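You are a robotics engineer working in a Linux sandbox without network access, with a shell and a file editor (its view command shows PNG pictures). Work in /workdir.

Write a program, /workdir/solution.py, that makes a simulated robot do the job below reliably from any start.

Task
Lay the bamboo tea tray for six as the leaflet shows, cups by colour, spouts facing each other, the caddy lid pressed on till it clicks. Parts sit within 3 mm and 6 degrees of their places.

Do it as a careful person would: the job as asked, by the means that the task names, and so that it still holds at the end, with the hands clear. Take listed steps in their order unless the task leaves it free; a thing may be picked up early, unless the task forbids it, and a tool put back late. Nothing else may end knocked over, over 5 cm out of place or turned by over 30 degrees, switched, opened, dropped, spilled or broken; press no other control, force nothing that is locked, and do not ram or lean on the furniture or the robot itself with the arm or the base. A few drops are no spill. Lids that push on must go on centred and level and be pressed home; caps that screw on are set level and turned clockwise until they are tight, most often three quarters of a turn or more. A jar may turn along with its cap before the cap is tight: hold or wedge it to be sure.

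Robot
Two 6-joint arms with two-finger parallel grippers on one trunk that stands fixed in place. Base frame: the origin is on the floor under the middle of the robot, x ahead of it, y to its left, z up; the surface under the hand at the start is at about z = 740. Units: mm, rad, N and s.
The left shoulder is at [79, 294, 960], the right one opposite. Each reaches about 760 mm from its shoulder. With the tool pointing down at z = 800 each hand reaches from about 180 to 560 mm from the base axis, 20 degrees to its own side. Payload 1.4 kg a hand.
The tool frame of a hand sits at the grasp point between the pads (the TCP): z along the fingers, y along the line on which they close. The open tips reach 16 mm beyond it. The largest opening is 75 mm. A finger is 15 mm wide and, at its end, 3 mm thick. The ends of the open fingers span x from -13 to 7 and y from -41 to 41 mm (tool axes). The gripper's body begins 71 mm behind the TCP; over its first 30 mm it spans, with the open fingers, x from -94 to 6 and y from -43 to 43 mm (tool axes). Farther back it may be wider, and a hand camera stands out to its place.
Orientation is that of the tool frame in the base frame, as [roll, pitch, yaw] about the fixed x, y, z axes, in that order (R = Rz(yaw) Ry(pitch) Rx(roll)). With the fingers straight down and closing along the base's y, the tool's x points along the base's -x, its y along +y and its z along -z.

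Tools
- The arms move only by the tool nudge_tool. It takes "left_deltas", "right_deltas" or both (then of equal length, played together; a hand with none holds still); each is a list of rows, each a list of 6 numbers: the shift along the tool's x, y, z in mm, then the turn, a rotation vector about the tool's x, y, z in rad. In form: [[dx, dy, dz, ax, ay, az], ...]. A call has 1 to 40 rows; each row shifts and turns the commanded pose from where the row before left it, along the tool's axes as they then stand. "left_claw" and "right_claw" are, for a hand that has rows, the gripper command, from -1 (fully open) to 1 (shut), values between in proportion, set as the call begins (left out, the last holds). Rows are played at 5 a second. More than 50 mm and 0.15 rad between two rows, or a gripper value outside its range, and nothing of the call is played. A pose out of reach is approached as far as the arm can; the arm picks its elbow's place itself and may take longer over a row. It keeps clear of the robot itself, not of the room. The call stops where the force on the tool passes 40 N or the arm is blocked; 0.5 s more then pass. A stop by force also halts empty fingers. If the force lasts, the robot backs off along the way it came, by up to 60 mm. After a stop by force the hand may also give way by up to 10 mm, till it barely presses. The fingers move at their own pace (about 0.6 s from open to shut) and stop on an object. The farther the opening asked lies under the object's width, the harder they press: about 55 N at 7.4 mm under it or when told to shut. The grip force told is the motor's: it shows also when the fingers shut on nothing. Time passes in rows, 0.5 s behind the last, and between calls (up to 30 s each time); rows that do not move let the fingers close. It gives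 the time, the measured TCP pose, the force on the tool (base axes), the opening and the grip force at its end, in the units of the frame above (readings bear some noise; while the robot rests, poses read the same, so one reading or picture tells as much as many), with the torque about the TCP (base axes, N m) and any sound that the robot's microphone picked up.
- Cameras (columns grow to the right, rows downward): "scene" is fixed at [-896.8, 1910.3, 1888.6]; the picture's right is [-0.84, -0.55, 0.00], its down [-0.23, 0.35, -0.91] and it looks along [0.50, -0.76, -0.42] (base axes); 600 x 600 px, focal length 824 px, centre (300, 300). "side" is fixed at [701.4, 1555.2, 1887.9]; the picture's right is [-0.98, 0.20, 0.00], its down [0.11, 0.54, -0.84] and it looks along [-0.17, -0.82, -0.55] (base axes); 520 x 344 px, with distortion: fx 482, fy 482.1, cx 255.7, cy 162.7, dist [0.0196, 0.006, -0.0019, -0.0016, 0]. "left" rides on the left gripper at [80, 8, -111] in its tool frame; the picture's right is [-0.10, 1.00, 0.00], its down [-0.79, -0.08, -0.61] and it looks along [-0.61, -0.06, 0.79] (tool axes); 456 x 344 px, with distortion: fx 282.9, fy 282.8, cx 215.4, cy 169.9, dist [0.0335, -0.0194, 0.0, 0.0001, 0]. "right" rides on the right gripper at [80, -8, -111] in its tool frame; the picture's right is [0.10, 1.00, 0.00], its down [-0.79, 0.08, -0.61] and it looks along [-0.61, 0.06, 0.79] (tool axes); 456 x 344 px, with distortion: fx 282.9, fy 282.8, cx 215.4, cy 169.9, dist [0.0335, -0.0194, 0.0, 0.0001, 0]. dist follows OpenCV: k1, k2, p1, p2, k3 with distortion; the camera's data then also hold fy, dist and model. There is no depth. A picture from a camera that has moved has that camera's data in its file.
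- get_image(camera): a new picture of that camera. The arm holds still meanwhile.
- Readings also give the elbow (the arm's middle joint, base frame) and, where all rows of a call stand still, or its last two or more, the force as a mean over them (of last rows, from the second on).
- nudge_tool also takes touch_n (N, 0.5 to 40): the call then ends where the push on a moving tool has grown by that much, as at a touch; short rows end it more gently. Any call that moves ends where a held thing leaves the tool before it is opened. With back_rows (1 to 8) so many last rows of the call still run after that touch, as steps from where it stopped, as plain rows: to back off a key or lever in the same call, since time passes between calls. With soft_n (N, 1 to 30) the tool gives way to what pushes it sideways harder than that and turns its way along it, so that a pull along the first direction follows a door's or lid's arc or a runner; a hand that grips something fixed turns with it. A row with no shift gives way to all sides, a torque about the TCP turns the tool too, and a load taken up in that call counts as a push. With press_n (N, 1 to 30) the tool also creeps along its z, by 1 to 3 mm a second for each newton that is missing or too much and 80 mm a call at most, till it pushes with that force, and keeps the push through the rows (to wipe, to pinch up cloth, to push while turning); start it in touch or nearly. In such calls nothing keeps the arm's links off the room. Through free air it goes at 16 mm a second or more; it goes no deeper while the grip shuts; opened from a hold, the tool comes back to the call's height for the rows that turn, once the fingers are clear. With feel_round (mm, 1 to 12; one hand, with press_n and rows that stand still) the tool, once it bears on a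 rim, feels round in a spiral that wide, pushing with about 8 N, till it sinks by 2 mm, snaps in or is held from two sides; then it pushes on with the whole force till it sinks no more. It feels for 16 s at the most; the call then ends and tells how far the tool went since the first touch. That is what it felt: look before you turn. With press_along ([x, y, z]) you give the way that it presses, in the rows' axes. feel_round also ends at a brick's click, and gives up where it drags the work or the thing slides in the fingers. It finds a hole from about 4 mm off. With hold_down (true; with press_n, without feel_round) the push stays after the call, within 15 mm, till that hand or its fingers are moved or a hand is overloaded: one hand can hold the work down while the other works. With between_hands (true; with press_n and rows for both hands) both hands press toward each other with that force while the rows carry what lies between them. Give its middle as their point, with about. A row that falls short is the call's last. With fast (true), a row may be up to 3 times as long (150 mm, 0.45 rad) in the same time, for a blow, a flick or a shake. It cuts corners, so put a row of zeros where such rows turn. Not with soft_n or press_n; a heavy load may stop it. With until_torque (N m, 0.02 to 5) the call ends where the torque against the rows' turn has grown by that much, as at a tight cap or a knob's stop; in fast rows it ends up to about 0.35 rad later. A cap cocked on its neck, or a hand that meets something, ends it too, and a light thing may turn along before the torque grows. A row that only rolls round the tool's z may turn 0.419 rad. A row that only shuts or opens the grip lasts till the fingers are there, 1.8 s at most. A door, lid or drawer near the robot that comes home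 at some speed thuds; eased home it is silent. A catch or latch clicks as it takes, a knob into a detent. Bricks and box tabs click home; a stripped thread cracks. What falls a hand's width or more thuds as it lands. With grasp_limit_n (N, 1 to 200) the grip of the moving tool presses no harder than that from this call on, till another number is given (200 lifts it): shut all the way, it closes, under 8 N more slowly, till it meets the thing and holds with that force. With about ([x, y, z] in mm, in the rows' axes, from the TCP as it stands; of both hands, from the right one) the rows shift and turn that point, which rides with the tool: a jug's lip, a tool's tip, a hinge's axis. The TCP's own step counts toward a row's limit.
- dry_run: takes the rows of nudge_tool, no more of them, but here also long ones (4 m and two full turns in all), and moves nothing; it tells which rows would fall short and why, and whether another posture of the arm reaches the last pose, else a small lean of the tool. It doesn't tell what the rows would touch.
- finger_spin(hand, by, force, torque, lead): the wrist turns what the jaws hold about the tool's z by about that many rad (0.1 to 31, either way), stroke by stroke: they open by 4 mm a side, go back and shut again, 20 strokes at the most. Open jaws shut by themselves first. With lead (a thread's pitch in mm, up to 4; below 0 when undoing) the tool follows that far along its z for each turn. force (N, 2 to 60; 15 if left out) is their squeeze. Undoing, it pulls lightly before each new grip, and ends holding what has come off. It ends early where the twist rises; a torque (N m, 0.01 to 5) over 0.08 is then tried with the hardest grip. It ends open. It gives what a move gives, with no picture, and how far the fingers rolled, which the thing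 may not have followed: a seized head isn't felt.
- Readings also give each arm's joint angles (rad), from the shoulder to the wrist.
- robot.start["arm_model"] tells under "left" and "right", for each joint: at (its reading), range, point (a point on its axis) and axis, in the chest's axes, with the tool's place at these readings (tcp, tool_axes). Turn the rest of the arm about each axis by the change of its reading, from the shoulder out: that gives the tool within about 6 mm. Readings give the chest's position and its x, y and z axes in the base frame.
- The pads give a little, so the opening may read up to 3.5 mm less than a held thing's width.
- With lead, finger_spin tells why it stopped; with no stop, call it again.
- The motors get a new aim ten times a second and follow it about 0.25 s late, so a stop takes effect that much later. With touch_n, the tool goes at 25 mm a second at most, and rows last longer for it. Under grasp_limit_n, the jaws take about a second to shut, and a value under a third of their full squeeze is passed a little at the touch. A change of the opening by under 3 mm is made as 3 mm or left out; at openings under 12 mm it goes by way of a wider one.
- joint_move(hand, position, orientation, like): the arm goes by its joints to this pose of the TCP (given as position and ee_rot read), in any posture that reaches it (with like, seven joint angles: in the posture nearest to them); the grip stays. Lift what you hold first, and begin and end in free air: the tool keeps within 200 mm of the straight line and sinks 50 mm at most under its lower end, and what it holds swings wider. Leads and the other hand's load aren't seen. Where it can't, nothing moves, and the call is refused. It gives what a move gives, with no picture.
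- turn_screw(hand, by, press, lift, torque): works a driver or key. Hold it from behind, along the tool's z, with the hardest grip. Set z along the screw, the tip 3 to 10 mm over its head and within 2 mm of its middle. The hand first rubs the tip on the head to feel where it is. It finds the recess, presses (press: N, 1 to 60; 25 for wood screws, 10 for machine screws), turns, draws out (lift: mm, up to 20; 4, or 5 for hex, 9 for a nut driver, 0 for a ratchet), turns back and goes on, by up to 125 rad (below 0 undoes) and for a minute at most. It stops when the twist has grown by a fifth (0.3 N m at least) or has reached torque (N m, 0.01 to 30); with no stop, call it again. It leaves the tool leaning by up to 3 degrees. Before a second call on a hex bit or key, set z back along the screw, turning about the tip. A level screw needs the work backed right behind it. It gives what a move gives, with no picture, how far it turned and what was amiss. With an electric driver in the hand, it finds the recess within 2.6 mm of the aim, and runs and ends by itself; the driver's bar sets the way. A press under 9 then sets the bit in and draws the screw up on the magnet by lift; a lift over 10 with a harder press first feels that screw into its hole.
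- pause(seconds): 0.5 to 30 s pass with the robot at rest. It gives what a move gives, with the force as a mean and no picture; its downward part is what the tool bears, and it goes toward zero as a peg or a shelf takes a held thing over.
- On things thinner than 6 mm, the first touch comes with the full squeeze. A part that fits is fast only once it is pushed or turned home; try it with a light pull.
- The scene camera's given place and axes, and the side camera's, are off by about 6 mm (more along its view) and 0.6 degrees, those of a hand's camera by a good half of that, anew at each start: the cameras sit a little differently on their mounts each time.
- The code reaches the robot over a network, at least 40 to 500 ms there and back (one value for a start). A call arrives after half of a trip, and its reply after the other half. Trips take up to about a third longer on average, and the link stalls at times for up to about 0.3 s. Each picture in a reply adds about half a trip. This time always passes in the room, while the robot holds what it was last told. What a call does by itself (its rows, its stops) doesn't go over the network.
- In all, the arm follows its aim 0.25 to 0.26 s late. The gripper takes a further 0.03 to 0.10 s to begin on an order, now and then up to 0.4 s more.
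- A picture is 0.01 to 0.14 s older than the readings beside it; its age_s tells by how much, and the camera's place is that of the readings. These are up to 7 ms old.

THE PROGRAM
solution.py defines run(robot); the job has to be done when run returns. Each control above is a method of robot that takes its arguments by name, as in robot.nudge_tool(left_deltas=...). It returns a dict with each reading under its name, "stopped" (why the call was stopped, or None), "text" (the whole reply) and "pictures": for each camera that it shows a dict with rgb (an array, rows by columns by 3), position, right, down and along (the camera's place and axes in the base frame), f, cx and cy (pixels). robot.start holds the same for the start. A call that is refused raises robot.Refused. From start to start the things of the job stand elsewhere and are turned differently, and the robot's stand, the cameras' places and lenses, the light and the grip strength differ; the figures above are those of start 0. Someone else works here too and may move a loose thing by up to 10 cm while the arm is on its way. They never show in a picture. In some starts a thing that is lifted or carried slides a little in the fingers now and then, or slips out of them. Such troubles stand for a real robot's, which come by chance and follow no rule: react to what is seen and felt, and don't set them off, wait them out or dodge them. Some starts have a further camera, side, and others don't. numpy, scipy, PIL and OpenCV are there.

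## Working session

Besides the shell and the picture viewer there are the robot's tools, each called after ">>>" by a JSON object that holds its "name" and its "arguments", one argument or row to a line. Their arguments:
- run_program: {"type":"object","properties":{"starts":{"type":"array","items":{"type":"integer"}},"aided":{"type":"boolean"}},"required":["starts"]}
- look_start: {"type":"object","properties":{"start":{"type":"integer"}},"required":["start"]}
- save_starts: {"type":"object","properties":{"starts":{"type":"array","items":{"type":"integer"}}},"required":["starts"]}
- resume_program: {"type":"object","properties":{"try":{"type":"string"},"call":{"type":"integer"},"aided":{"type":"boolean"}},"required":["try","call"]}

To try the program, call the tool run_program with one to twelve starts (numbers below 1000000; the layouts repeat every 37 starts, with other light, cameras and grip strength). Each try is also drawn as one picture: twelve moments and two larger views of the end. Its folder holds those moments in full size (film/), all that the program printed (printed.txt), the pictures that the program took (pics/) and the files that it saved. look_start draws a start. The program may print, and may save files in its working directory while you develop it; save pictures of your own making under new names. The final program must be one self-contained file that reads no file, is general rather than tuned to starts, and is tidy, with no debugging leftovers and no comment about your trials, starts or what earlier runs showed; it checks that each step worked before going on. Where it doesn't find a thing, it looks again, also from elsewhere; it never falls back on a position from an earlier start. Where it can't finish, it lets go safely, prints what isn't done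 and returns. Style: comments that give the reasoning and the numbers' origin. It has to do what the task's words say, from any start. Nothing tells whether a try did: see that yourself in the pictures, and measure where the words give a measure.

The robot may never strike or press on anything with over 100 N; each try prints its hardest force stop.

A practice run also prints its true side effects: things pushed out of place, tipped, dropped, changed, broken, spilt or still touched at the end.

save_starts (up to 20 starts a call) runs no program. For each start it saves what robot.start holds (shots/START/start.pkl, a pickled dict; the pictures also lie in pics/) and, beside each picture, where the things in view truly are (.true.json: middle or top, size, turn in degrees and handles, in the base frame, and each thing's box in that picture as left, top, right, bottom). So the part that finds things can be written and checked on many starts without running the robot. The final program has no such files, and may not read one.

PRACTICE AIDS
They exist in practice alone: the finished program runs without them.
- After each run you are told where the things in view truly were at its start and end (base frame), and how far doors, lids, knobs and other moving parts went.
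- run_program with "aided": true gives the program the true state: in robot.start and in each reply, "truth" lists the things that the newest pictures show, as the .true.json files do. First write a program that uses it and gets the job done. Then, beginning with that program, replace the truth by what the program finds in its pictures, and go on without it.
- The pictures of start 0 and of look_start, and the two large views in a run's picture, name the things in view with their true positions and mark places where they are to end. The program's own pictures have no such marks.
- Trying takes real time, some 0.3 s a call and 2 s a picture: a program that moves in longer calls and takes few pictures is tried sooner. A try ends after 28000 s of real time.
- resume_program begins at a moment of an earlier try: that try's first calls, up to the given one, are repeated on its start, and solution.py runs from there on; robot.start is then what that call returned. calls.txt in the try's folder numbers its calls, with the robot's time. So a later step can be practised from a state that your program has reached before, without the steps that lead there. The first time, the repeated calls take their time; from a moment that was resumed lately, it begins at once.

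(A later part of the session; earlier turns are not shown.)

```bash
cd /workdir && cat src/70*.py
```

```text
# ---------------------------------------------------------------------------
# Keeping track: the first survey, a look before each step, and the search for what has gone.
# ---------------------------------------------------------------------------

# Views for the left arm (place, heading, tilt, opening), mirrored for the right one. The first show the
# tray from differing postures, the others the table beside it; shut fingers hide other strips than open ones.
SURVEY = [((300, 140, 965), -0.55, 0.05, 75), ((340, -30, 900), -0.25, 0.3, 75), ((440, 130, 920), -1.3, 0.1, 75),
          ((520, 190, 915), 0.9, 0.2, 13), ((480, 290, 920), 0.0, 0.25, 13), ((320, 320, 970), 0.0, 0.05, 13),
          ((310, 190, 960), 1.25, 0.0, 13), ((430, 370, 930), 0.0, 0.1, 75), ((250, 370, 950), 0.0, -0.1, 75)]
# Spreads of poses: of the tray and a part as last seen, of a part in the fingers, of one just let go.
TRAY_SEEN = (1.5, 1.5, 0.1, 0.0005, 0.0005, 0.005)
SEEN = (1.5, 1.5, 0.3, 0.003, 0.003, 0.03)
IN_HAND = (2, 2, 2, 0.03, 0.03, 0.05)
LET_GO = (3, 3, 3, 0.06, 0.06, 0.1)
# The arms work lower down than they were calibrated, where their model errs by some mm more.
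AT_WORK = Picture.SLACK * [1, 1, 1, 1.5, 1.5, 1.5, 30, 15, 15]
# The share of its outline that a picture bears out is above 0.5 for a thing that is there and below 0.3 if not.
SURE, PRESENT, ABSENT = 0.7, 0.42, 0.33


def borne_out(pictures, thing, scene):
    found, total = support(pictures, thing, scene)
    return found / max(total, 1)


def refit(pictures, thing, scene, spread, guesses, reaches=COARSE[1:]):
    """Fit a thing by itself from several first guesses, and keep the result if the pictures bear it out.

    The guesses are moves in its own frame, the likeliest first; a later one has to fit clearly better."""
    rest, error, best = thing.rest, thing.error, (-np.inf, 0, None)
    for guess in guesses:
        thing.put(rest @ small(error.value) @ guess, spread)
        fit(pictures, [thing], [thing.error], reaches, scene)
        found, total = support(pictures, thing, scene)
        if merit(found, total) > best[0] + 0.04 * total:
            best = merit(found, total), found / max(total, 15), thing.rest @ small(thing.error.value)
        if best[1] > SURE:
            break
    thing.rest, thing.error = (best[2], Unknown(error.spread)) if best[1] > PRESENT else (rest, error)
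    return best[1] > PRESENT


def refit_held(picture, part, scene):
    """A held part may have slid down in the fingers, or swung about their pads."""
    across, pads = inverse(part.rest)[:3, 1], pose((KINDS[part.name].tips + 5) * UP)
    slides = [pose(rise * UP) for rise in (0, -3, 3, -6, 6, -10, -15)]
    swings = [pads @ pose(axes=rot(turn * across)) @ inverse(pads) for turn in (-0.12, 0.12, -0.25, 0.25)]
    return refit([picture], part, scene, IN_HAND, slides + swings, COARSE[2:])


class Watcher:
    """Knows where everything is, and moves the hands about among it."""

    def __init__(self, robot):
        self.robot, self.arms = robot, [Arm(robot, "left"), Arm(robot, "right")]
        self.room = None
        self.doubted = []  # things that a picture did not show where they were
        self.last_seen = []  # places near which something has to be looked for

    def picture(self, arm):
        return Picture(arm, self.robot.get_image(camera=arm.name)["pictures"][arm.name])

    def survey(self):
        """Calibrate both arms and find the tray and the parts; False if the pictures don't agree."""
        self.room, pictures, trays = None, [], []
        views = {arm: [self.picture(arm)] for arm in self.arms}
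        self.arms[1].glide(self.arms[1].park)
        for arm in self.arms:
            for (x, y, z), heading, tilt, width in SURVEY:
                arm.glide(tool_pose([x, y * arm.sign, z], heading * arm.sign, tilt), claw=claw_for(width))
                views[arm].append(self.picture(arm))
            arm.glide(arm.park)
            calibrate_mount(arm, views[arm])
            trays.append(calibrate_joints(arm, views[arm]))
            pictures += views[arm]
        if any(seen is None for seen in trays) or flat_distance(*trays) > 25:
            return False
        # Each arm's errors are bent until it sees the tray midway between the two findings.
        common = upright((trays[0][:3, 3] + trays[1][:3, 3]) / 2, yaw_of(blend(*trays, 0.5)))
        tray = Thing("tray", Tray())
        for arm, seen in zip(self.arms, trays):
            tray.put(seen, (0.1, 0.1, 0.1, 0.0005, 0.0005, 0.0005))
            offset = inverse(seen) @ common
            tray.error.mean = np.concatenate([offset[:3, 3], turn_of(offset[:3, :3])])
            fit(views[arm], [tray], [tray.error, arm.joint_error] + [one.slack for one in views[arm]], (6, 6, 4, 3))
            calibrate_colour(arm, views[arm], tray)
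        tray.put(common, TRAY_SPREAD)
        self.room = Room(tray)
        self.adjust(pictures, FINE)
        # A tray that was moved meanwhile leaves some pictures at odds with the rest.
        if any(total > 100 and found < PRESENT * total for found, total in (support([one], tray) for one in pictures)):
            return False
        self.room.measure(pictures)
        for _ in range(2):
            if self.find_missing(pictures):
                self.adjust(pictures, COARSE[2:])
        for thing in self.room.things:
            if not thing.tray:
                thing.put(thing.pose(), TRAY_SEEN if thing is tray else SEEN)
        return True

    def adjust(self, pictures, reaches):
        """Fit all things and both arms' errors to all pictures at once."""
        things = self.room.things
        unknowns = [thing.error for thing in things] + [picture.slack for picture in pictures]
        unknowns += [error for arm in self.arms for error in (arm.joint_error, arm.mount_error)]
        fit(pictures, things, unknowns, reaches, things, fingers=True)

    def missing(self):
        names = [thing.name for thing in self.room.things]
        return {name: kind.count - names.count(name) for name, kind in KINDS.items() if names.count(name) < kind.count}

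    def find_missing(self, pictures, floors=(TABLE,)):
        """Add the missing parts that these pictures show, and return them."""
        room, known = self.room, len(self.room.things)
        for floor in floors:
            wanted = {name: count for name, count in self.missing().items() if KINDS[name].colour}
            room.things += find_parts(pictures, wanted, room, floor) if wanted else []
        # The brush has the table's colour; it is found by its stand.
        for stand in [thing for thing in room.things if thing.name == "brush stand" and "brush" in self.missing()]:
            brush = Thing("brush", BRUSH, shifted(stand.pose(), 5 * UP), (1.5, 1.5, 0.5, 0.04, 0.04, 0.1))
            views = best_views(pictures, brush, room.things)
            fit(views, [brush], [brush.error], FINE, room.things)
            if borne_out(views, brush, room.things) > 0.3:
                room.things.append(brush)
        return room.things[known:]

    def look(self, arm, focus=None):
        """Take a picture and bring up to date where the hand is, how it holds its part, and all in view.

        Only the `focus` is followed if it has moved by more than a few mm; other things are then put in doubt."""
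        picture, scene, held = self.picture(arm), self.room.things, arm.holds
        slack, verdicts = picture.slack, {}
        slack.value, slack.spread = arm.local_error.copy(), AT_WORK
        if held:
            verdicts[held] = borne_out([picture], held, scene) > SURE or refit_held(picture, held, scene)
        in_view = [thing for thing in scene if not thing.hand and len(picture.outline(thing, scene)[0]) >= 12]
        fit([picture], in_view, [slack], COARSE[1:], scene)
        if np.linalg.norm((picture.tool() - arm.tool())[:3, 3]) > 9:  # more than the arm errs by: a thing has moved
            slack.value = arm.local_error.copy()
        if focus:
            guesses = [pose()] + [pose(6 * way) for way in circle(4)]
            verdicts[focus] = refit([picture], focus, scene, np.maximum(focus.error.spread, ON_TABLE), guesses)
        in_view = [thing for thing in in_view + [held] if thing and verdicts.get(thing, True)]
        before = {thing: thing.error.value.copy() for thing in in_view}
        fit([picture], in_view, [slack] + [thing.error for thing in in_view], FINE, scene)
        arm.local_error = slack.value
        for thing in in_view:
            found, total = support([picture], thing, scene)
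            near = np.linalg.norm(picture.camera()[:3, 3] - thing.pose()[:3, 3]) < 400 or thing is self.room.tray
            if found < ABSENT * total:
                thing.error.value = before[thing]
            if near and total >= 40 and not ABSENT * total < found < PRESENT * total:
                verdicts.setdefault(thing, found > PRESENT * total)
        self.doubted = [thing for thing in self.doubted if thing not in verdicts]
        self.doubted += [thing for thing, there in verdicts.items() if not there and (thing.false_alarms < 2 or thing is focus)]
        return picture

    def check(self, arm, focus=None):
        """Look, and break off the step if anything that matters to it is not where it was."""
        self.look(arm, focus)
        for thing in self.doubted:
            if not arm.holds or thing.hand or thing.tray or thing is self.room.tray:
                raise Trouble("the " + thing.name + " is not where it was")

    def travel(self, arm, goal, width=None):
        """Park the other arm and move this one to a pose, setting the opening of its empty fingers."""
        for other in self.arms:
            if other is not arm and flat_distance(other.tool(), other.park) > 25:
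                self.drive(other, other.park)
        self.drive(arm, goal, width)

    def drive(self, arm, goal, width=None):
        if flat_distance(arm.tool(), goal) > 60:
            arm.local_error = np.zeros(9)  # it held for the old posture only
        options = {} if width is None or arm.holds else {"claw": claw_for(width)}
        self.went(arm, arm.follow(route(self.room, arm, goal, max(arm.width, width or 0)), **options))

    def went(self, arm, completed):
        """Check a move: that the part is still in the fingers, and that nothing stopped the arm."""
        part = arm.holds
        if part and not completed:
            arm.grip(0)  # gives empty fingers the time to shut
        if part and arm.width < KINDS[part.name].width / 2:
            self.last_seen.append(part.pose())
            self.room.things.remove(part)
            arm.holds = part.hand = None
            raise Trouble("the " + part.name + " slipped out of the fingers")
        if not completed:
            raise Trouble("the " + arm.name + " arm was stopped")

    def view_of(self, place, arm):
        """A pose from which the camera sees the table round a place ahead of the fingertips."""
        way = place[:2, 3] - arm.base[:2]
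        heading = math.atan2(way[1], way[0])
        for back, tilt in ((95, 0.1), (40, -0.05), (130, 0.2), (170, 0.3), (230, 0.4), (290, 0.55)):
            tool = tool_pose([*place[:2, 3] - back * way / np.linalg.norm(way), 930], heading, tilt)
            if arm.reaches(tool) and self.room.clearance(arm, tool, OPENING, self.room.columns(), held=arm.holds) > 15:
                return tool

    def look_at(self, place, focus=None):
        """Look at a place with the nearer arm (or the one that holds a part); None if it can't be seen."""
        arm = next((arm for arm in self.arms if arm.holds), self.arms[int(place[1, 3] < 0)])
        tool = self.view_of(place, arm)
        if tool is not None:
            self.travel(arm, tool, OPENING)
            return self.look(arm, focus)

    def relocate_tray(self, picture):
        """Find the tray anew; what lies on it has gone along."""
        tray = self.room.tray
        guesses = [inverse(tray.pose()) @ guess for guess in tray_guesses(picture, 3)]
        guesses = [guess for guess in guesses if abs(yaw_of(guess)) < 0.9]
        picture.slack.value = np.zeros(9)
        picture.arm.local_error = np.zeros(9)
        return refit([picture], tray, self.room.things, TRAY_SPREAD, guesses + [pose()])

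    def look_for(self, thing):
        """Look at a thing in doubt, a second time from aside if it doesn't show; returns the pictures."""
        pictures = []
        for offset in np.vstack([np.zeros(3), 60 * circle(4)]):
            if thing in self.doubted and self.room.tray not in self.doubted and len(pictures) < 2:
                picture = self.look_at(shifted(thing.pose(), offset), thing)
                pictures += [picture] if picture else []
        return pictures

    def search(self, wanted):
        """Clear up all doubts and look for what is missing: near its last place first, then all over the table.

        The wide search is made only while one of the `wanted` kinds is missing."""
        room, pictures = self.room, []
        for _ in range(3):
            for offset in np.vstack([np.zeros(3), 60 * circle(4)]) if room.tray in self.doubted else []:
                picture = self.look_at(shifted(room.tray.pose(), offset))
                if picture and self.relocate_tray(picture):
                    self.doubted.clear()
                    break
            if room.tray in self.doubted:
                raise Trouble("the tray can't be found")
            for thing in [thing for thing in dict.fromkeys(self.doubted) if thing in room.things[2:]]:
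                views = [] if thing.hand else self.look_for(thing)
                if room.tray in self.doubted:
                    break
                if views and thing in self.doubted:
                    pictures += views
                    self.last_seen.append(thing.pose())
                    room.things.remove(thing)
                thing.false_alarms += 1
                self.doubted = [other for other in self.doubted if other is not thing]
        self.doubted.clear()
        places = [shifted(place, offset) for offset in np.vstack([np.zeros(3), 70 * circle(4)]) for place in self.last_seen]
        wide = [pose([x, y * sign, TABLE]) for sign in (1, -1) for x, y in
                ((300, 200), (300, 400), (480, 420), (620, 380), (600, 200), (450, 250), (420, 20), (620, 20))]
        self.last_seen = []
        for number, place in enumerate(places + wide):
            if not self.missing() or (number >= len(places) and not set(wanted) & set(self.missing())):
                break
            picture = self.look_at(place)
            pictures += [picture] if picture else []
            for part in self.find_missing(pictures, (TABLE, TABLE + Tray.DECK)):
                part.move(part.pose(), SEEN, tray=room.tray if on_tray(part.pose()) else None)
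```

```bash
cd /workdir && cat src/80*.py src/90*.py devdrv.py
```

```text
# ---------------------------------------------------------------------------
# Handling: taking a part, setting it down or into its seat, pressing the caddy's lid home.
# ---------------------------------------------------------------------------

SQUEEZE = 25  # N; ample for the heaviest part, and gentle to the thin ones
OVERSHOOT = 2.5  # a part is lowered this much too far, which the soft arm turns into about 1 N
NEAR_ENOUGH = 2.4  # the task's 3 mm, less what a picture may err by
FINGERTIPS = np.array([2.0, 0.0, 16.6])


class Seat:
    """Where a part belongs: a place on the tray, or a height in the part of the seat `under` it.

    The part goes in by `depth` and has `play` to each side."""

    def __init__(self, name, place, depth, play, under=None, yaw=0.0):
        self.name, self.rest, self.depth, self.play, self.under = name, upright(place, yaw), depth, play, under
        self.part = None

    def nominal(self, tray):
        return (self.under.nominal(tray) if self.under else tray.pose()) @ self.rest

    def pose(self, tray):
        return self.under.part.pose() @ self.rest if self.under and self.under.part else self.nominal(tray)

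    def mouth(self, tray):
        """Where to aim the part's foot: off the middle by enough that errors don't add up in a stack."""
        there = self.pose(tray)
        back = (self.nominal(tray) - there)[:3, 3] * [1, 1, 0]
        length = np.linalg.norm(back) + 1e-9
        return shifted(there, self.depth * UP + back / length * np.clip(length + self.play - NEAR_ENOUGH, 0, self.play) / 2)


class Handler(Watcher):
    def __init__(self, robot):
        super().__init__(robot)
        self.grasp = None  # the move by which the held part was taken
        self.failed = []  # (part, move) of grasps that have not worked

    def give_up_grasp(self, part, reason):
        self.failed.append((part, self.grasp))
        raise Trouble(reason)

    def pick(self, part, move):
        arm, kind, planned, self.grasp = move.arm, KINDS[part.name], part.pose(), move
        heading, tilt = HEADINGS[move.pick_heading] + yaw_of(planned), TILTS[move.tilt]
        grasp = grasp_pose(kind, planned, heading, tilt)
        self.travel(arm, raised(arm, grasp, grasp[2, 3] + hover_for(kind)), opening_for(kind))
        self.check(arm, part)
        if flat_distance(part.pose(), planned) > 6 or (part.shape.tubes and abs(yaw_of(inverse(planned) @ part.pose())) > 0.12):
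            raise Trouble("the " + part.name + " has been moved")
        place = grasp_pose(kind, part.pose(), heading, tilt)[:3, 3]
        try:
            # Each stage corrects what the one before has missed by.
            for height, pace in ((hover_for(kind) - 18, 12), (9, 12), (0, 5)):
                self.went(arm, arm.glide(arm.bringing(ORIGIN, place + height * UP), pace))
                if height < 10 and np.linalg.norm(arm.tool()[:3, 3] - place - height * UP) > 6:
                    self.doubted.append(part)
                    self.give_up_grasp(part, "a finger has met something")
            arm.grip(0, grasp_limit_n=SQUEEZE)
            if abs(arm.width - kind.width) > 6:
                arm.grip(opening_for(kind))
                self.doubted.append(part)
                self.give_up_grasp(part, "the fingers have missed the " + part.name)
            # Shutting has centred the part between the pads.
            tool, there = arm.tool(), part.pose()
            aside = (apply(there, UP * kind.tips) - tool[:3, 3]) @ tool[:3, 1]
            part.move(shifted(there, -aside * tool[:3, 1]), IN_HAND, hand=arm)
            arm.holds, part.false_alarms = part, 0
        finally:
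            self.rise(arm)

    def rise(self, arm):
        """Lift the hand straight up, slowly at first."""
        start = arm.aim()
        top = raised(arm, start, start[2, 3] + HOVER)
        self.went(arm, arm.follow([arm.reading_for(blend(start, top, share))
                                   for share in (0.05, 0.14, 0.3, 0.52, 0.78, 0.95, 1)]))

    def holding_over(self, arm, there, heading):
        """The tool's pose that has the held part upright at `there`.

        A round part is turned for the tool's heading. The wrist is left at rest if the part leans by only a degree."""
        part = arm.holds
        grip = inverse(part.pose(np.eye(4)))
        tool = upright(there[:3, 3], yaw_of(there) if part.shape.tubes else heading - heading_of(grip)) @ grip
        turn = turn_of(arm.aim()[:3, :3] @ tool[:3, :3].T)
        if math.hypot(turn[0], turn[1]) < 0.02 and abs(turn[2]) < (0.035 if part.shape.tubes else 0.07):
            return arm.bringing(arm.foot(), there[:3, 3])
        return tool

    def run_up(self, arm, tool):
        """A step of azimuth and elbow with which to begin the way down to this pose.

        Joints that would hardly move on that way stick where they happen to be. Taken back by this step first,
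        they come in from a known side each time, and so follow even small corrections."""
        top, columns = arm.reading_for(shifted(tool, RUN_UP * UP)), self.room.columns()
        bend = (arm.reading_for(tool) - top)[2]
        more = math.copysign(max(0.03 - abs(bend), 0), bend)
        steps = [np.array([swing, 0, elbow, -elbow, 0, 0]) for elbow in (more, 0) for swing in (0.015, -0.015)]
        return max(steps, key=lambda step: min(6, self.room.clearance(
            arm, arm.tool_at(top - step), arm.width, columns, held=arm.holds)))

    def bring_over(self, arm, goal, heading):
        """Carry the held part to above `goal()`, with a look from over all things and one from close by.

        Returns the run-up for the way down."""
        planned = self.holding_over(arm, goal(), heading)
        self.travel(arm, raised(arm, planned, planned[2, 3] + max(SAFE_LEVEL - goal()[2, 3], 2 * RUN_UP)))
        self.check(arm)
        tool = self.holding_over(arm, goal(), heading)
        if np.linalg.norm(turn_of(planned[:3, :3].T @ tool[:3, :3])) > 0.12:
            raise Trouble("the " + arm.holds.name + " has swung in the fingers")
        step = self.run_up(arm, tool)
        self.went(arm, arm.glide(arm.tool_at(arm.reading_for(shifted(tool, RUN_UP * UP)) - step), 15))
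        self.check(arm)
        return step

    def dip(self, arm, tool, depth, step):
        """Come up if need be, and from a run-up go `depth` below this pose in one go: stops add scatter."""
        here, top = arm.aim(), shifted(tool, RUN_UP * UP)
        out = arm.line(here, shifted(here, max(tool[2, 3] + 10 - here[2, 3], 0) * UP), 9)
        first = arm.reading_for(top)
        down = arm.line(top, shifted(tool, -depth * UP), 6)
        self.went(arm, arm.follow(out + [first - step, first - step, first] + down, touching=True))

    def sink(self, arm, floor, lowest, rim):
        """Lower the held part on to `lowest` over the floor as long as it follows; returns its height.

        Until its foot is well below the `rim` the steps are short, in case it stands on that."""
        height = arm.holds.pose()[2, 3] - floor
        for _ in range(6):
            if height < max(lowest, 0) + 1:
                break
            drop = min(height - lowest, 5 if height > rim - 2.5 else 20)
            self.went(arm, arm.glide(shifted(arm.aim(), -drop * UP), 5, touching=True))
            before, height = height, arm.holds.pose()[2, 3] - floor
            if before - height < 1:
                break
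        return height

    def let_go(self, arm):
        part, arm.holds = arm.holds, None
        part.move(part.pose(), LET_GO)
        arm.grip(min(OPENING, arm.width + 12))
        self.rise(arm)

    def set_down(self, part, move):
        """Set the held part down on a free spot."""
        arm, heading, level = move.arm, HEADINGS[move.put_heading] + yaw_of(move.spot), move.spot[2, 3]
        step = self.bring_over(arm, lambda: move.spot, heading)
        self.dip(arm, self.holding_over(arm, move.spot, heading), OVERSHOOT, step)
        if self.sink(arm, level, -OVERSHOOT, 0) > 4:
            self.rise(arm)
            raise Trouble("something is in the way of the " + part.name)
        self.let_go(arm)
        there = part.pose()
        part.move(upright([*there[:2, 3], level], yaw_of(there)), SEEN, tray=self.room.tray if on_tray(there) else None)

    def insert(self, part, move, seat):
        """Lower the held part into its seat and let go; where it meets the rim, it is lifted and aimed anew."""
        arm, tray = move.arm, self.room.tray
        heading = HEADINGS[move.put_heading] + yaw_of(seat.pose(tray))
        step = self.bring_over(arm, lambda: seat.mouth(tray), heading)
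        lowest = max(-OVERSHOOT, seat.depth - KINDS[part.name].tips + 0.5)  # the fingertips stay above the rim
        for attempt in range(14):
            self.dip(arm, self.holding_over(arm, seat.mouth(tray), heading), min(seat.depth - lowest, 7), step)
            self.check(arm)
            there, floor = part.pose(), seat.pose(tray)[2, 3]
            miss = flat_distance(there, seat.pose(tray))
            enters = miss < seat.play + 0.2 or there[2, 3] < floor + seat.depth - 2.5
            near = max(miss, flat_distance(there, seat.nominal(tray))) < NEAR_ENOUGH + 0.1 * max(attempt - 5, 0)
            turned = part.shape.tubes and abs(yaw_of(inverse(seat.pose(tray)) @ there)) > 0.06
            if (enters and near and not turned
                    and self.sink(arm, floor, lowest, seat.depth) < max(lowest, 0) + min(seat.depth / 2, 5)):
                self.let_go(arm)
                return part.move(upright([*part.pose()[:2, 3], floor], yaw_of(part.pose())), LET_GO, tray=tray)
        self.rise(arm)
        self.give_up_grasp(part, "the " + part.name + " does not go into its seat")

    def sits(self, arm, part, seat):
        """Look whether the part is down in its seat, within the task's 3 mm and 6 degrees.

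        One picture hardly tells how far off a slim part is, so the test is whether
        it shows the part in the seat about as well as in the pose that fits best."""
        picture, tray = self.look(arm, part), self.room.tray
        if part in self.doubted:
            return False
        scene, there, place = [thing for thing in self.room.things if thing is not part], part.pose(), seat.pose(tray)
        seated = Thing(part.name, part.shape, upright(place[:3, 3], yaw_of(there)), (seat.play / 2,) * 2 + ON_TRAY[2:])
        fit([picture], [seated], [seated.error], (6,) + FINE, scene)
        if (borne_out([picture], seated, scene) < 0.8 * borne_out([picture], part, scene)
                or flat_distance(seated.pose(), place) > 2.9
                or (part.shape.tubes and abs(yaw_of(inverse(place) @ seated.pose())) > 0.085)):
            return False
        part.move(upright([*seated.pose()[:2, 3], place[2, 3]], yaw_of(seated.pose())), ON_TRAY, tray=tray)
        return True

    def press(self, lid):
        """Push on the lid's middle with the shut fingertips, step by step harder; True if it has clicked."""
        costs = {arm: grasp_costs(self.room, arm, lid, lid.pose()) for arm in self.arms}
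        move = cheapest(best_move(arm, lid, cost, cost) for arm, cost in costs.items())
        arm, heading = move.arm, HEADINGS[move.pick_heading] + yaw_of(lid.pose())

        def top(height):
            return apply(lid.pose(), lid.shape.height * UP) + height * UP

        self.travel(arm, tool_pose(top(30), heading, TILTS[move.tilt]) @ pose(-FINGERTIPS), 0)
        self.check(arm, lid)
        for _ in range(3):
            for height in (18, 6):
                self.went(arm, arm.glide(arm.bringing(FINGERTIPS, top(height)), 6))
            if np.linalg.norm((apply(arm.tool(), FINGERTIPS) - top(0))[:2]) < 2:
                break
        self.went(arm, arm.glide(arm.bringing(FINGERTIPS, top(-2)), 5, touching=True))
        clicked = False
        for force in range(4, 37, 4):  # push fits take up to 30 N, and the robot stops at 40
            completed = arm.push(FINGERTIPS, force)
            if clicked or not completed:  # one step after the click, the lid is surely home
                break
            clicked = "snap" in arm.heard or "click" in arm.heard
        if completed:
            arm.push(FINGERTIPS, force / 2)
            arm.push(FINGERTIPS, 0)
        for _ in range(3):
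            if apply(arm.tool(), FINGERTIPS)[2] < top(25)[2]:
                self.rise(arm)
        return clicked


# ---------------------------------------------------------------------------
# The job, in the leaflet's order.
# ---------------------------------------------------------------------------

LID_TRAVEL = 1.5  # the caddy's lid rests this much higher until it has clicked


def leaflet_steps():
    """The seats, step by step. Heights, depths and plays follow from the parts' shapes."""
    sunk = Tray.DECK - Tray.FLOOR
    recesses = [(x, y, Tray.FLOOR) for x, y, _ in Tray.RECESSES]
    teapot = Seat("teapot", recesses[0], sunk, 2.2)
    infuser = Seat("infuser", 19.5 * UP, 42.4, 2.0, teapot)
    teapot_lid = Seat("teapot lid", 36.9 * UP, 7.4, 2.1, infuser)
    pitcher = Seat("pitcher", recesses[1], sunk, 1.9, yaw=math.pi)  # its spout faces the teapot's
    strainer = Seat("strainer", 49 * UP, 9, 2.0, pitcher)
    caddy = Seat("caddy", recesses[2], sunk, 1.45)
    caddy_lid = Seat("caddy lid", (54 + LID_TRAVEL) * UP, 9.8 - LID_TRAVEL, 1.0, caddy)
    brush = Seat("brush", (*Tray.HOLDER, Tray.FLOOR), 21.1, 0.85)
    stands = [Seat("stand", recess, sunk, 1.75) for recess in recesses[3:]]
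    colours = "green", "white", "blue", "blue", "green", "white"  # the middle row, then the near one, from the left
    cups = [Seat(colour + " cup", 12 * UP, 4, 2.3, stand) for colour, stand in zip(colours, stands)]
    return [[teapot], [infuser], [teapot_lid], [pitcher], [strainer], [caddy], [caddy_lid], [brush], stands, cups]


class Job(Handler):
    def __init__(self, robot):
        super().__init__(robot)
        self.steps = leaflet_steps()
        self.seats = [seat for step in self.steps for seat in step]
        self.clicked = False

    def pick_costs(self, part):
        """For each arm, the costs of taking the part; one that is held stays in that grasp."""
        if part.hand:
            costs = np.full((len(TILTS), len(HEADINGS)), np.inf)
            costs[self.grasp.tilt, self.grasp.pick_heading] = 0
            return {part.hand: costs}
        costs = {arm: grasp_costs(self.room, arm, part, part.pose()) for arm in self.arms}
        for move in [move for other, move in self.failed if other is part]:
            costs[move.arm] += 1.5 * (np.cos(HEADINGS - HEADINGS[move.pick_heading]) > 0.9)
        return costs

    def put_costs(self, seat):
        part, there = Thing(seat.name, KINDS[seat.name].shape), seat.pose(self.room.tray)
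        return {arm: grasp_costs(self.room, arm, part, there, seat.depth) for arm in self.arms}

    def plan(self, seat, later):
        """A part for this seat and its move, such that the step's later seats can be served too."""
        seated = [other.part for other in self.seats]
        parts = [thing for thing in self.room.things if thing.name == seat.name and thing not in seated]
        if not parts:
            raise Trouble("no " + seat.name + " can be found")
        parts = [part for part in parts if part.hand] or parts
        seats = [seat] + [other for other in later if other.name == seat.name and not other.part][:len(parts) - 1]
        picks, puts = {part: self.pick_costs(part) for part in parts}, {one: self.put_costs(one) for one in seats}
        moves = {(part, one): cheapest(best_move(arm, part, costs, puts[one][arm]) for arm, costs in picks[part].items())
                 for part in parts for one in seats}
        part = min(itertools.permutations(parts, len(seats)),
                   key=lambda order: sum(min(moves[pair].cost, 2 * AWKWARD) for pair in zip(order, seats)))[0]
        move = moves[part, seat]
        if part.hand:
            as_held = grasp_costs(self.room, part.hand, part, seat.pose(self.room.tray), seat.depth, as_held=True)
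            failed = any(grasp is self.grasp for _, grasp in self.failed)
            move = best_move(part.hand, part, picks[part][part.hand], as_held + (np.inf if failed else 0))
        if move.cost > AWKWARD:
            move = cheapest([move, by_way_of_spot(self.room, part, picks[part], puts[seat])])
        if move.cost > (1000 if part.hand else 100):
            raise Trouble("the " + seat.name + " can't be brought to its seat")
        return part, move

    def catch_up(self, wanted):
        """Look for what has gone or is in doubt, and note which seats that leaves empty."""
        if self.doubted or self.last_seen or set(wanted) & set(self.missing()):
            self.search(wanted)
        for seat in self.seats:
            if seat.part and (seat.part not in self.room.things
                              or flat_distance(seat.part.pose(), seat.pose(self.room.tray)) > 4):
                seat.part = None

    def fill(self, seat, later):
        """Bring a part to this seat, looking and planning anew after anything that goes wrong."""
        for _ in range(10):
            try:
                self.catch_up([seat.name])
                if seat.under and not seat.under.part:
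                    break
                part, move = self.plan(seat, later)
                if not part.hand:
                    self.pick(part, move)
                if move.spot is not None:
                    self.set_down(part, move)
                    continue
                self.insert(part, move, seat)
                if self.sits(move.arm, part, seat):
                    seat.part = part
                    return
                print("The " + part.name + " does not sit; trying again.")
            except Trouble as trouble:
                print(f"Trying again, as {trouble}.")
        self.empty_hands()

    def close_caddy(self, lid):
        for _ in range(3):
            try:
                self.catch_up([])
                if self.clicked or lid not in self.room.things:
                    return
                if self.press(lid):
                    self.clicked = True
                    lid.move(shifted(lid.pose(), -LID_TRAVEL * UP), ON_TRAY, tray=self.room.tray)
            except Trouble as trouble:
                print(f"Trying again, as {trouble}.")

    def empty_hands(self):
        """Set down what a hand still holds: on a free spot, or failing that on whatever is under it."""
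        for arm in self.arms:
            for _ in range(3):
                try:
                    if arm.holds:
                        self.doubted.clear()
                        move = by_way_of_spot(self.room, arm.holds, self.pick_costs(arm.holds), {})
                        if move.cost < np.inf:
                            self.set_down(arm.holds, move)
                except Trouble as trouble:
                    print(f"Trying again, as {trouble}.")
            if arm.holds:
                part = arm.holds
                arm.glide(shifted(arm.aim(), (TABLE - part.pose()[2, 3]) * UP), 5, touching=True, touch_n=8)
                self.let_go(arm)
                self.doubted.append(part)

    def inspect(self):
        """Look the tray over, quarter by quarter."""
        for x, y in ((-80, 70), (-60, -60), (60, -60), (80, 70)):
            self.look_at(self.room.tray.pose() @ pose([x, y, 0]))
        self.catch_up([])

    def undone(self):
        return [seat.name for seat in self.seats if not seat.part] + ["the caddy lid's click"] * (not self.clicked)

    def do(self):
        if not any(self.survey() for _ in range(3)):
            print("Not done: the tray was not found.")
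            return
        for _ in range(2):
            for step in self.steps:
                for number, seat in enumerate(step):
                    if not seat.part:
                        self.fill(seat, step[number + 1:])
                    if seat.part and seat.name == "caddy lid":
                        self.close_caddy(seat.part)
            with contextlib.suppress(Trouble):
                self.inspect()
            if not self.undone():
                break
        for arm in self.arms:
            with contextlib.suppress(Trouble):
                self.drive(arm, arm.park)
        print("Not done: " + ", ".join(self.undone()) + "." if self.undone() else "The tray is laid.")


def run(robot):
    Job(robot).do()


# ---- development driver (not part of the final program) ----
import pickle, traceback, time as _time
np.set_printoptions(precision=1, suppress=True, linewidth=200)
_LOG = []; _T = {"t": 0.0, "n": 0}; _OUT = []
def say(*a):
    _OUT.append("%6.1f #%d " % (_T["t"], _T["n"]) + " ".join(str(x) for x in a))
def _flush():
    open("dev.txt", "w").write("\n".join(_OUT) + "\n"); pickle.dump(_LOG, open("log.pkl", "wb"))
_print = print
def print(*a):
    say("PRINT", *a); _print("%.0f" % _T["t"], *a)
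class _Rob:
    def __init__(s, r): s._r = r; s.start = r.start; s.Refused = r.Refused
    def __getattr__(s, k):
        def f(**kw):
            r = getattr(s._r, k)(**kw); _T["n"] += 1; _T["t"] = r.get("time_s", _T["t"])
            extra = [l for l in r["text"].split("\n") if ":" not in l or l.startswith(("sound", "heard"))]
            if r["stopped"] or (extra and k != "get_image"): say("  REPLY", r["stopped"], extra)
            return r
        return f
def snap(j):
    T = j.room.things if j.room else []
    ix = lambda t: T.index(t) if t in T else None
    return dict(n=_T["n"], t=_T["t"],
        arms=[dict(q=a.q, goal=a.goal, command=a.command, unsure=a.unsure, swing=a.swing, width=a.width, local=a.local_error.copy(), mount=a.mount_error.value.copy(), joint=a.joint_error.value.copy(), colour=a.table_colour, holds=ix(a.holds)) for a in j.arms],
        things=[(t.name, t.rest, t.error.value.copy(), t.error.spread, t.hand and t.hand.name, bool(t.tray), t.false_alarms) for t in T],
        room={k: v for k, v in vars(j.room).items() if k not in ("tray", "things")} if j.room else None,
        clicked=j.clicked, seats=[ix(s.part) for s in j.seats], grasp=j.grasp and j.grasp._replace(arm=j.grasp.arm.name)._asdict())
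def restore(j, s):
    arms = {a.name: a for a in j.arms}; T = []
    for name, rest, val, spread, hand, tray, fa in s["things"]:
        t = Thing(name, Tray() if name == "tray" else HOLDER if name == "holder" else KINDS[name].shape, rest, spread, arms.get(hand), T[0] if tray else None)
        t.error.value = val.copy(); t.false_alarms = fa; T.append(t)
    j.room = Room(T[0]); j.room.things = T; vars(j.room).update(s["room"])
    for a, d in zip(j.arms, s["arms"]):
        a.q, a.width, a.local_error, a.table_colour = d["q"], d["width"], np.r_[d["local"], 0, 0, 0][:9], d["colour"]
        if "lead" in d: a.start_afresh(); a.command = a.forward(a.q + d["lead"])
        else: a.goal, a.command, a.unsure, a.swing = d["goal"], d["command"], d["unsure"], d["swing"]
        a.mount_error.value, a.joint_error.value = d["mount"], d["joint"]; a.holds = None if d["holds"] is None else T[d["holds"]]
    for seat, i in zip(j.seats, s["seats"]): seat.part = None if i is None else T[i]
    j.clicked = s.get("clicked", False)
    if s["grasp"]: j.grasp = Move(**s["grasp"])._replace(arm=arms[s["grasp"]["arm"]])
def _wrap(cls, name, before=None, after=None):
    old = getattr(cls, name)
    def f(self, *a, **k):
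        c = before(self, *a, **k) if before else None
        r = old(self, *a, **k)
        if after: after(self, r, c, *a, **k)
        return r
    setattr(cls, name, f)
def _lb(j, arm, focus=None):
    e = dict(kind="look", arm=arm.name, focus=j.room.things.index(focus) if focus else None, before=snap(j)); _LOG.append(e)
    return e, arm.tool(), focus and focus.pose(), arm.holds and inverse(arm.tool()) @ arm.holds.pose()
def _la(j, pic, c, arm, focus=None):
    e, tool, f0, h0 = c; e["after"] = snap(j); S = j.room.things
    txt = "  look tool%s" % (arm.tool() - tool)[:3, 3]
    if focus: txt += " focus%s sup %d/%d" % ((focus.pose() - f0)[:3, 3], *support([pic], focus, S))
    if arm.holds:
        h = inverse(arm.tool()) @ arm.holds.pose()
        txt += " held%s%s sup %d/%d" % ((h - h0)[:3, 3], np.degrees(turn_of(h[:3, :3] @ h0[:3, :3].T)), *support([pic], arm.holds, S))
        if _T.get("seat"):
            o = arm.holds.pose(); g = _T["seat"].pose(j.room.tray); d = (o - g)[:3, 3] @ rot([0, 0, arm.q[0]])
            txt += " | over seat(rad,tan,z)%s lean %.1f" % (d - _T["seat"].depth * UP, np.degrees(lean_of(o)))
    say(txt, "tray %d/%d" % support([pic], S[0], S), [t.name for t in j.doubted] or "")
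_wrap(Watcher, "look", _lb, _la)
def _pa(j, r, c, seat, later):
    p, m = r; _T["seat"] = seat if m.spot is None else None
    say("PLAN", p.name, p.pose()[:3, 3], m.arm.name, "cost %.1f tilt %.2f" % (m.cost, TILTS[m.tilt]), "" if m.spot is None else "via %s" % m.spot[:3, 3])
_wrap(Job, "plan", None, _pa)
def _fb(j, seat, later):
    _LOG.append(dict(kind="fill", seat=j.seats.index(seat), before=snap(j))); _flush()
_wrap(Job, "fill", _fb)
_wrap(Arm, "grip", None, lambda a, r, c, w, **k: say("  grip", round(w), "->", a.width, "force", a.force))
def _ca(a, r, c, goals, touching=False, **k):
    e = (apply(a.tool(), a.foot()) - apply(a.aim(), a.foot())) @ rot([0, 0, a.q[0]])
    say("  move", len(goals), "err", e, "turn %.0f" % (1000 * np.linalg.norm(turn_of(a.tool()[:3, :3] @ a.aim()[:3, :3].T))), "touch %s" % a.force if touching else "")
_wrap(Arm, "follow", None, _ca)
def _sa(j, r, c, arm, part, seat):
    o = inverse(seat.pose(j.room.tray)) @ part.pose()
    say("SITS", part.name, r, o[:3, 3], "nominal %.1f" % flat_distance(part.pose(), seat.nominal(j.room.tray)), "lean %.1f" % np.degrees(lean_of(o)), "yaw %.1f" % np.degrees(yaw_of(o)) if part.shape.tubes else "", "dips", _T.get("dips"))
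_wrap(Handler, "sits", None, _sa)
_wrap(Handler, "dip", lambda j, *a: _T.update(dips=_T.get("dips", 0) + 1))
_wrap(Handler, "bring_over", lambda j, *a: _T.update(dips=0), lambda j, r, c, *a: say("  run-up", 1000 * r[[0, 2]], "q", 100 * a[0].q))
_wrap(Handler, "sink", None, lambda j, r, c, *a: say("  sink %.1f" % r))
_wrap(Arm, "push", None, lambda a, r, c, p, f: say("  push", f, a.force))
_wrap(Handler, "press", None, lambda j, r, c, *a: say("PRESS", r))
_wrap(Watcher, "survey", None, lambda j, r, c: say("SURVEY", r, j.room and (j.missing(), j.room.tray.pose()[:2, 3], round(np.degrees(yaw_of(j.room.tray.pose()))))))
_wrap(Watcher, "search", lambda j, w: say("SEARCH", w, [t.name for t in j.doubted], j.missing()), lambda j, r, c, w: say("SEARCHED", j.missing()))
def run(robot):
    try:
        j = Job(_Rob(robot))
        DEV(j)
    except Exception:
        say(traceback.format_exc()); _print(traceback.format_exc()[-600:])
    _flush()
def DEV(j): j.do()
```

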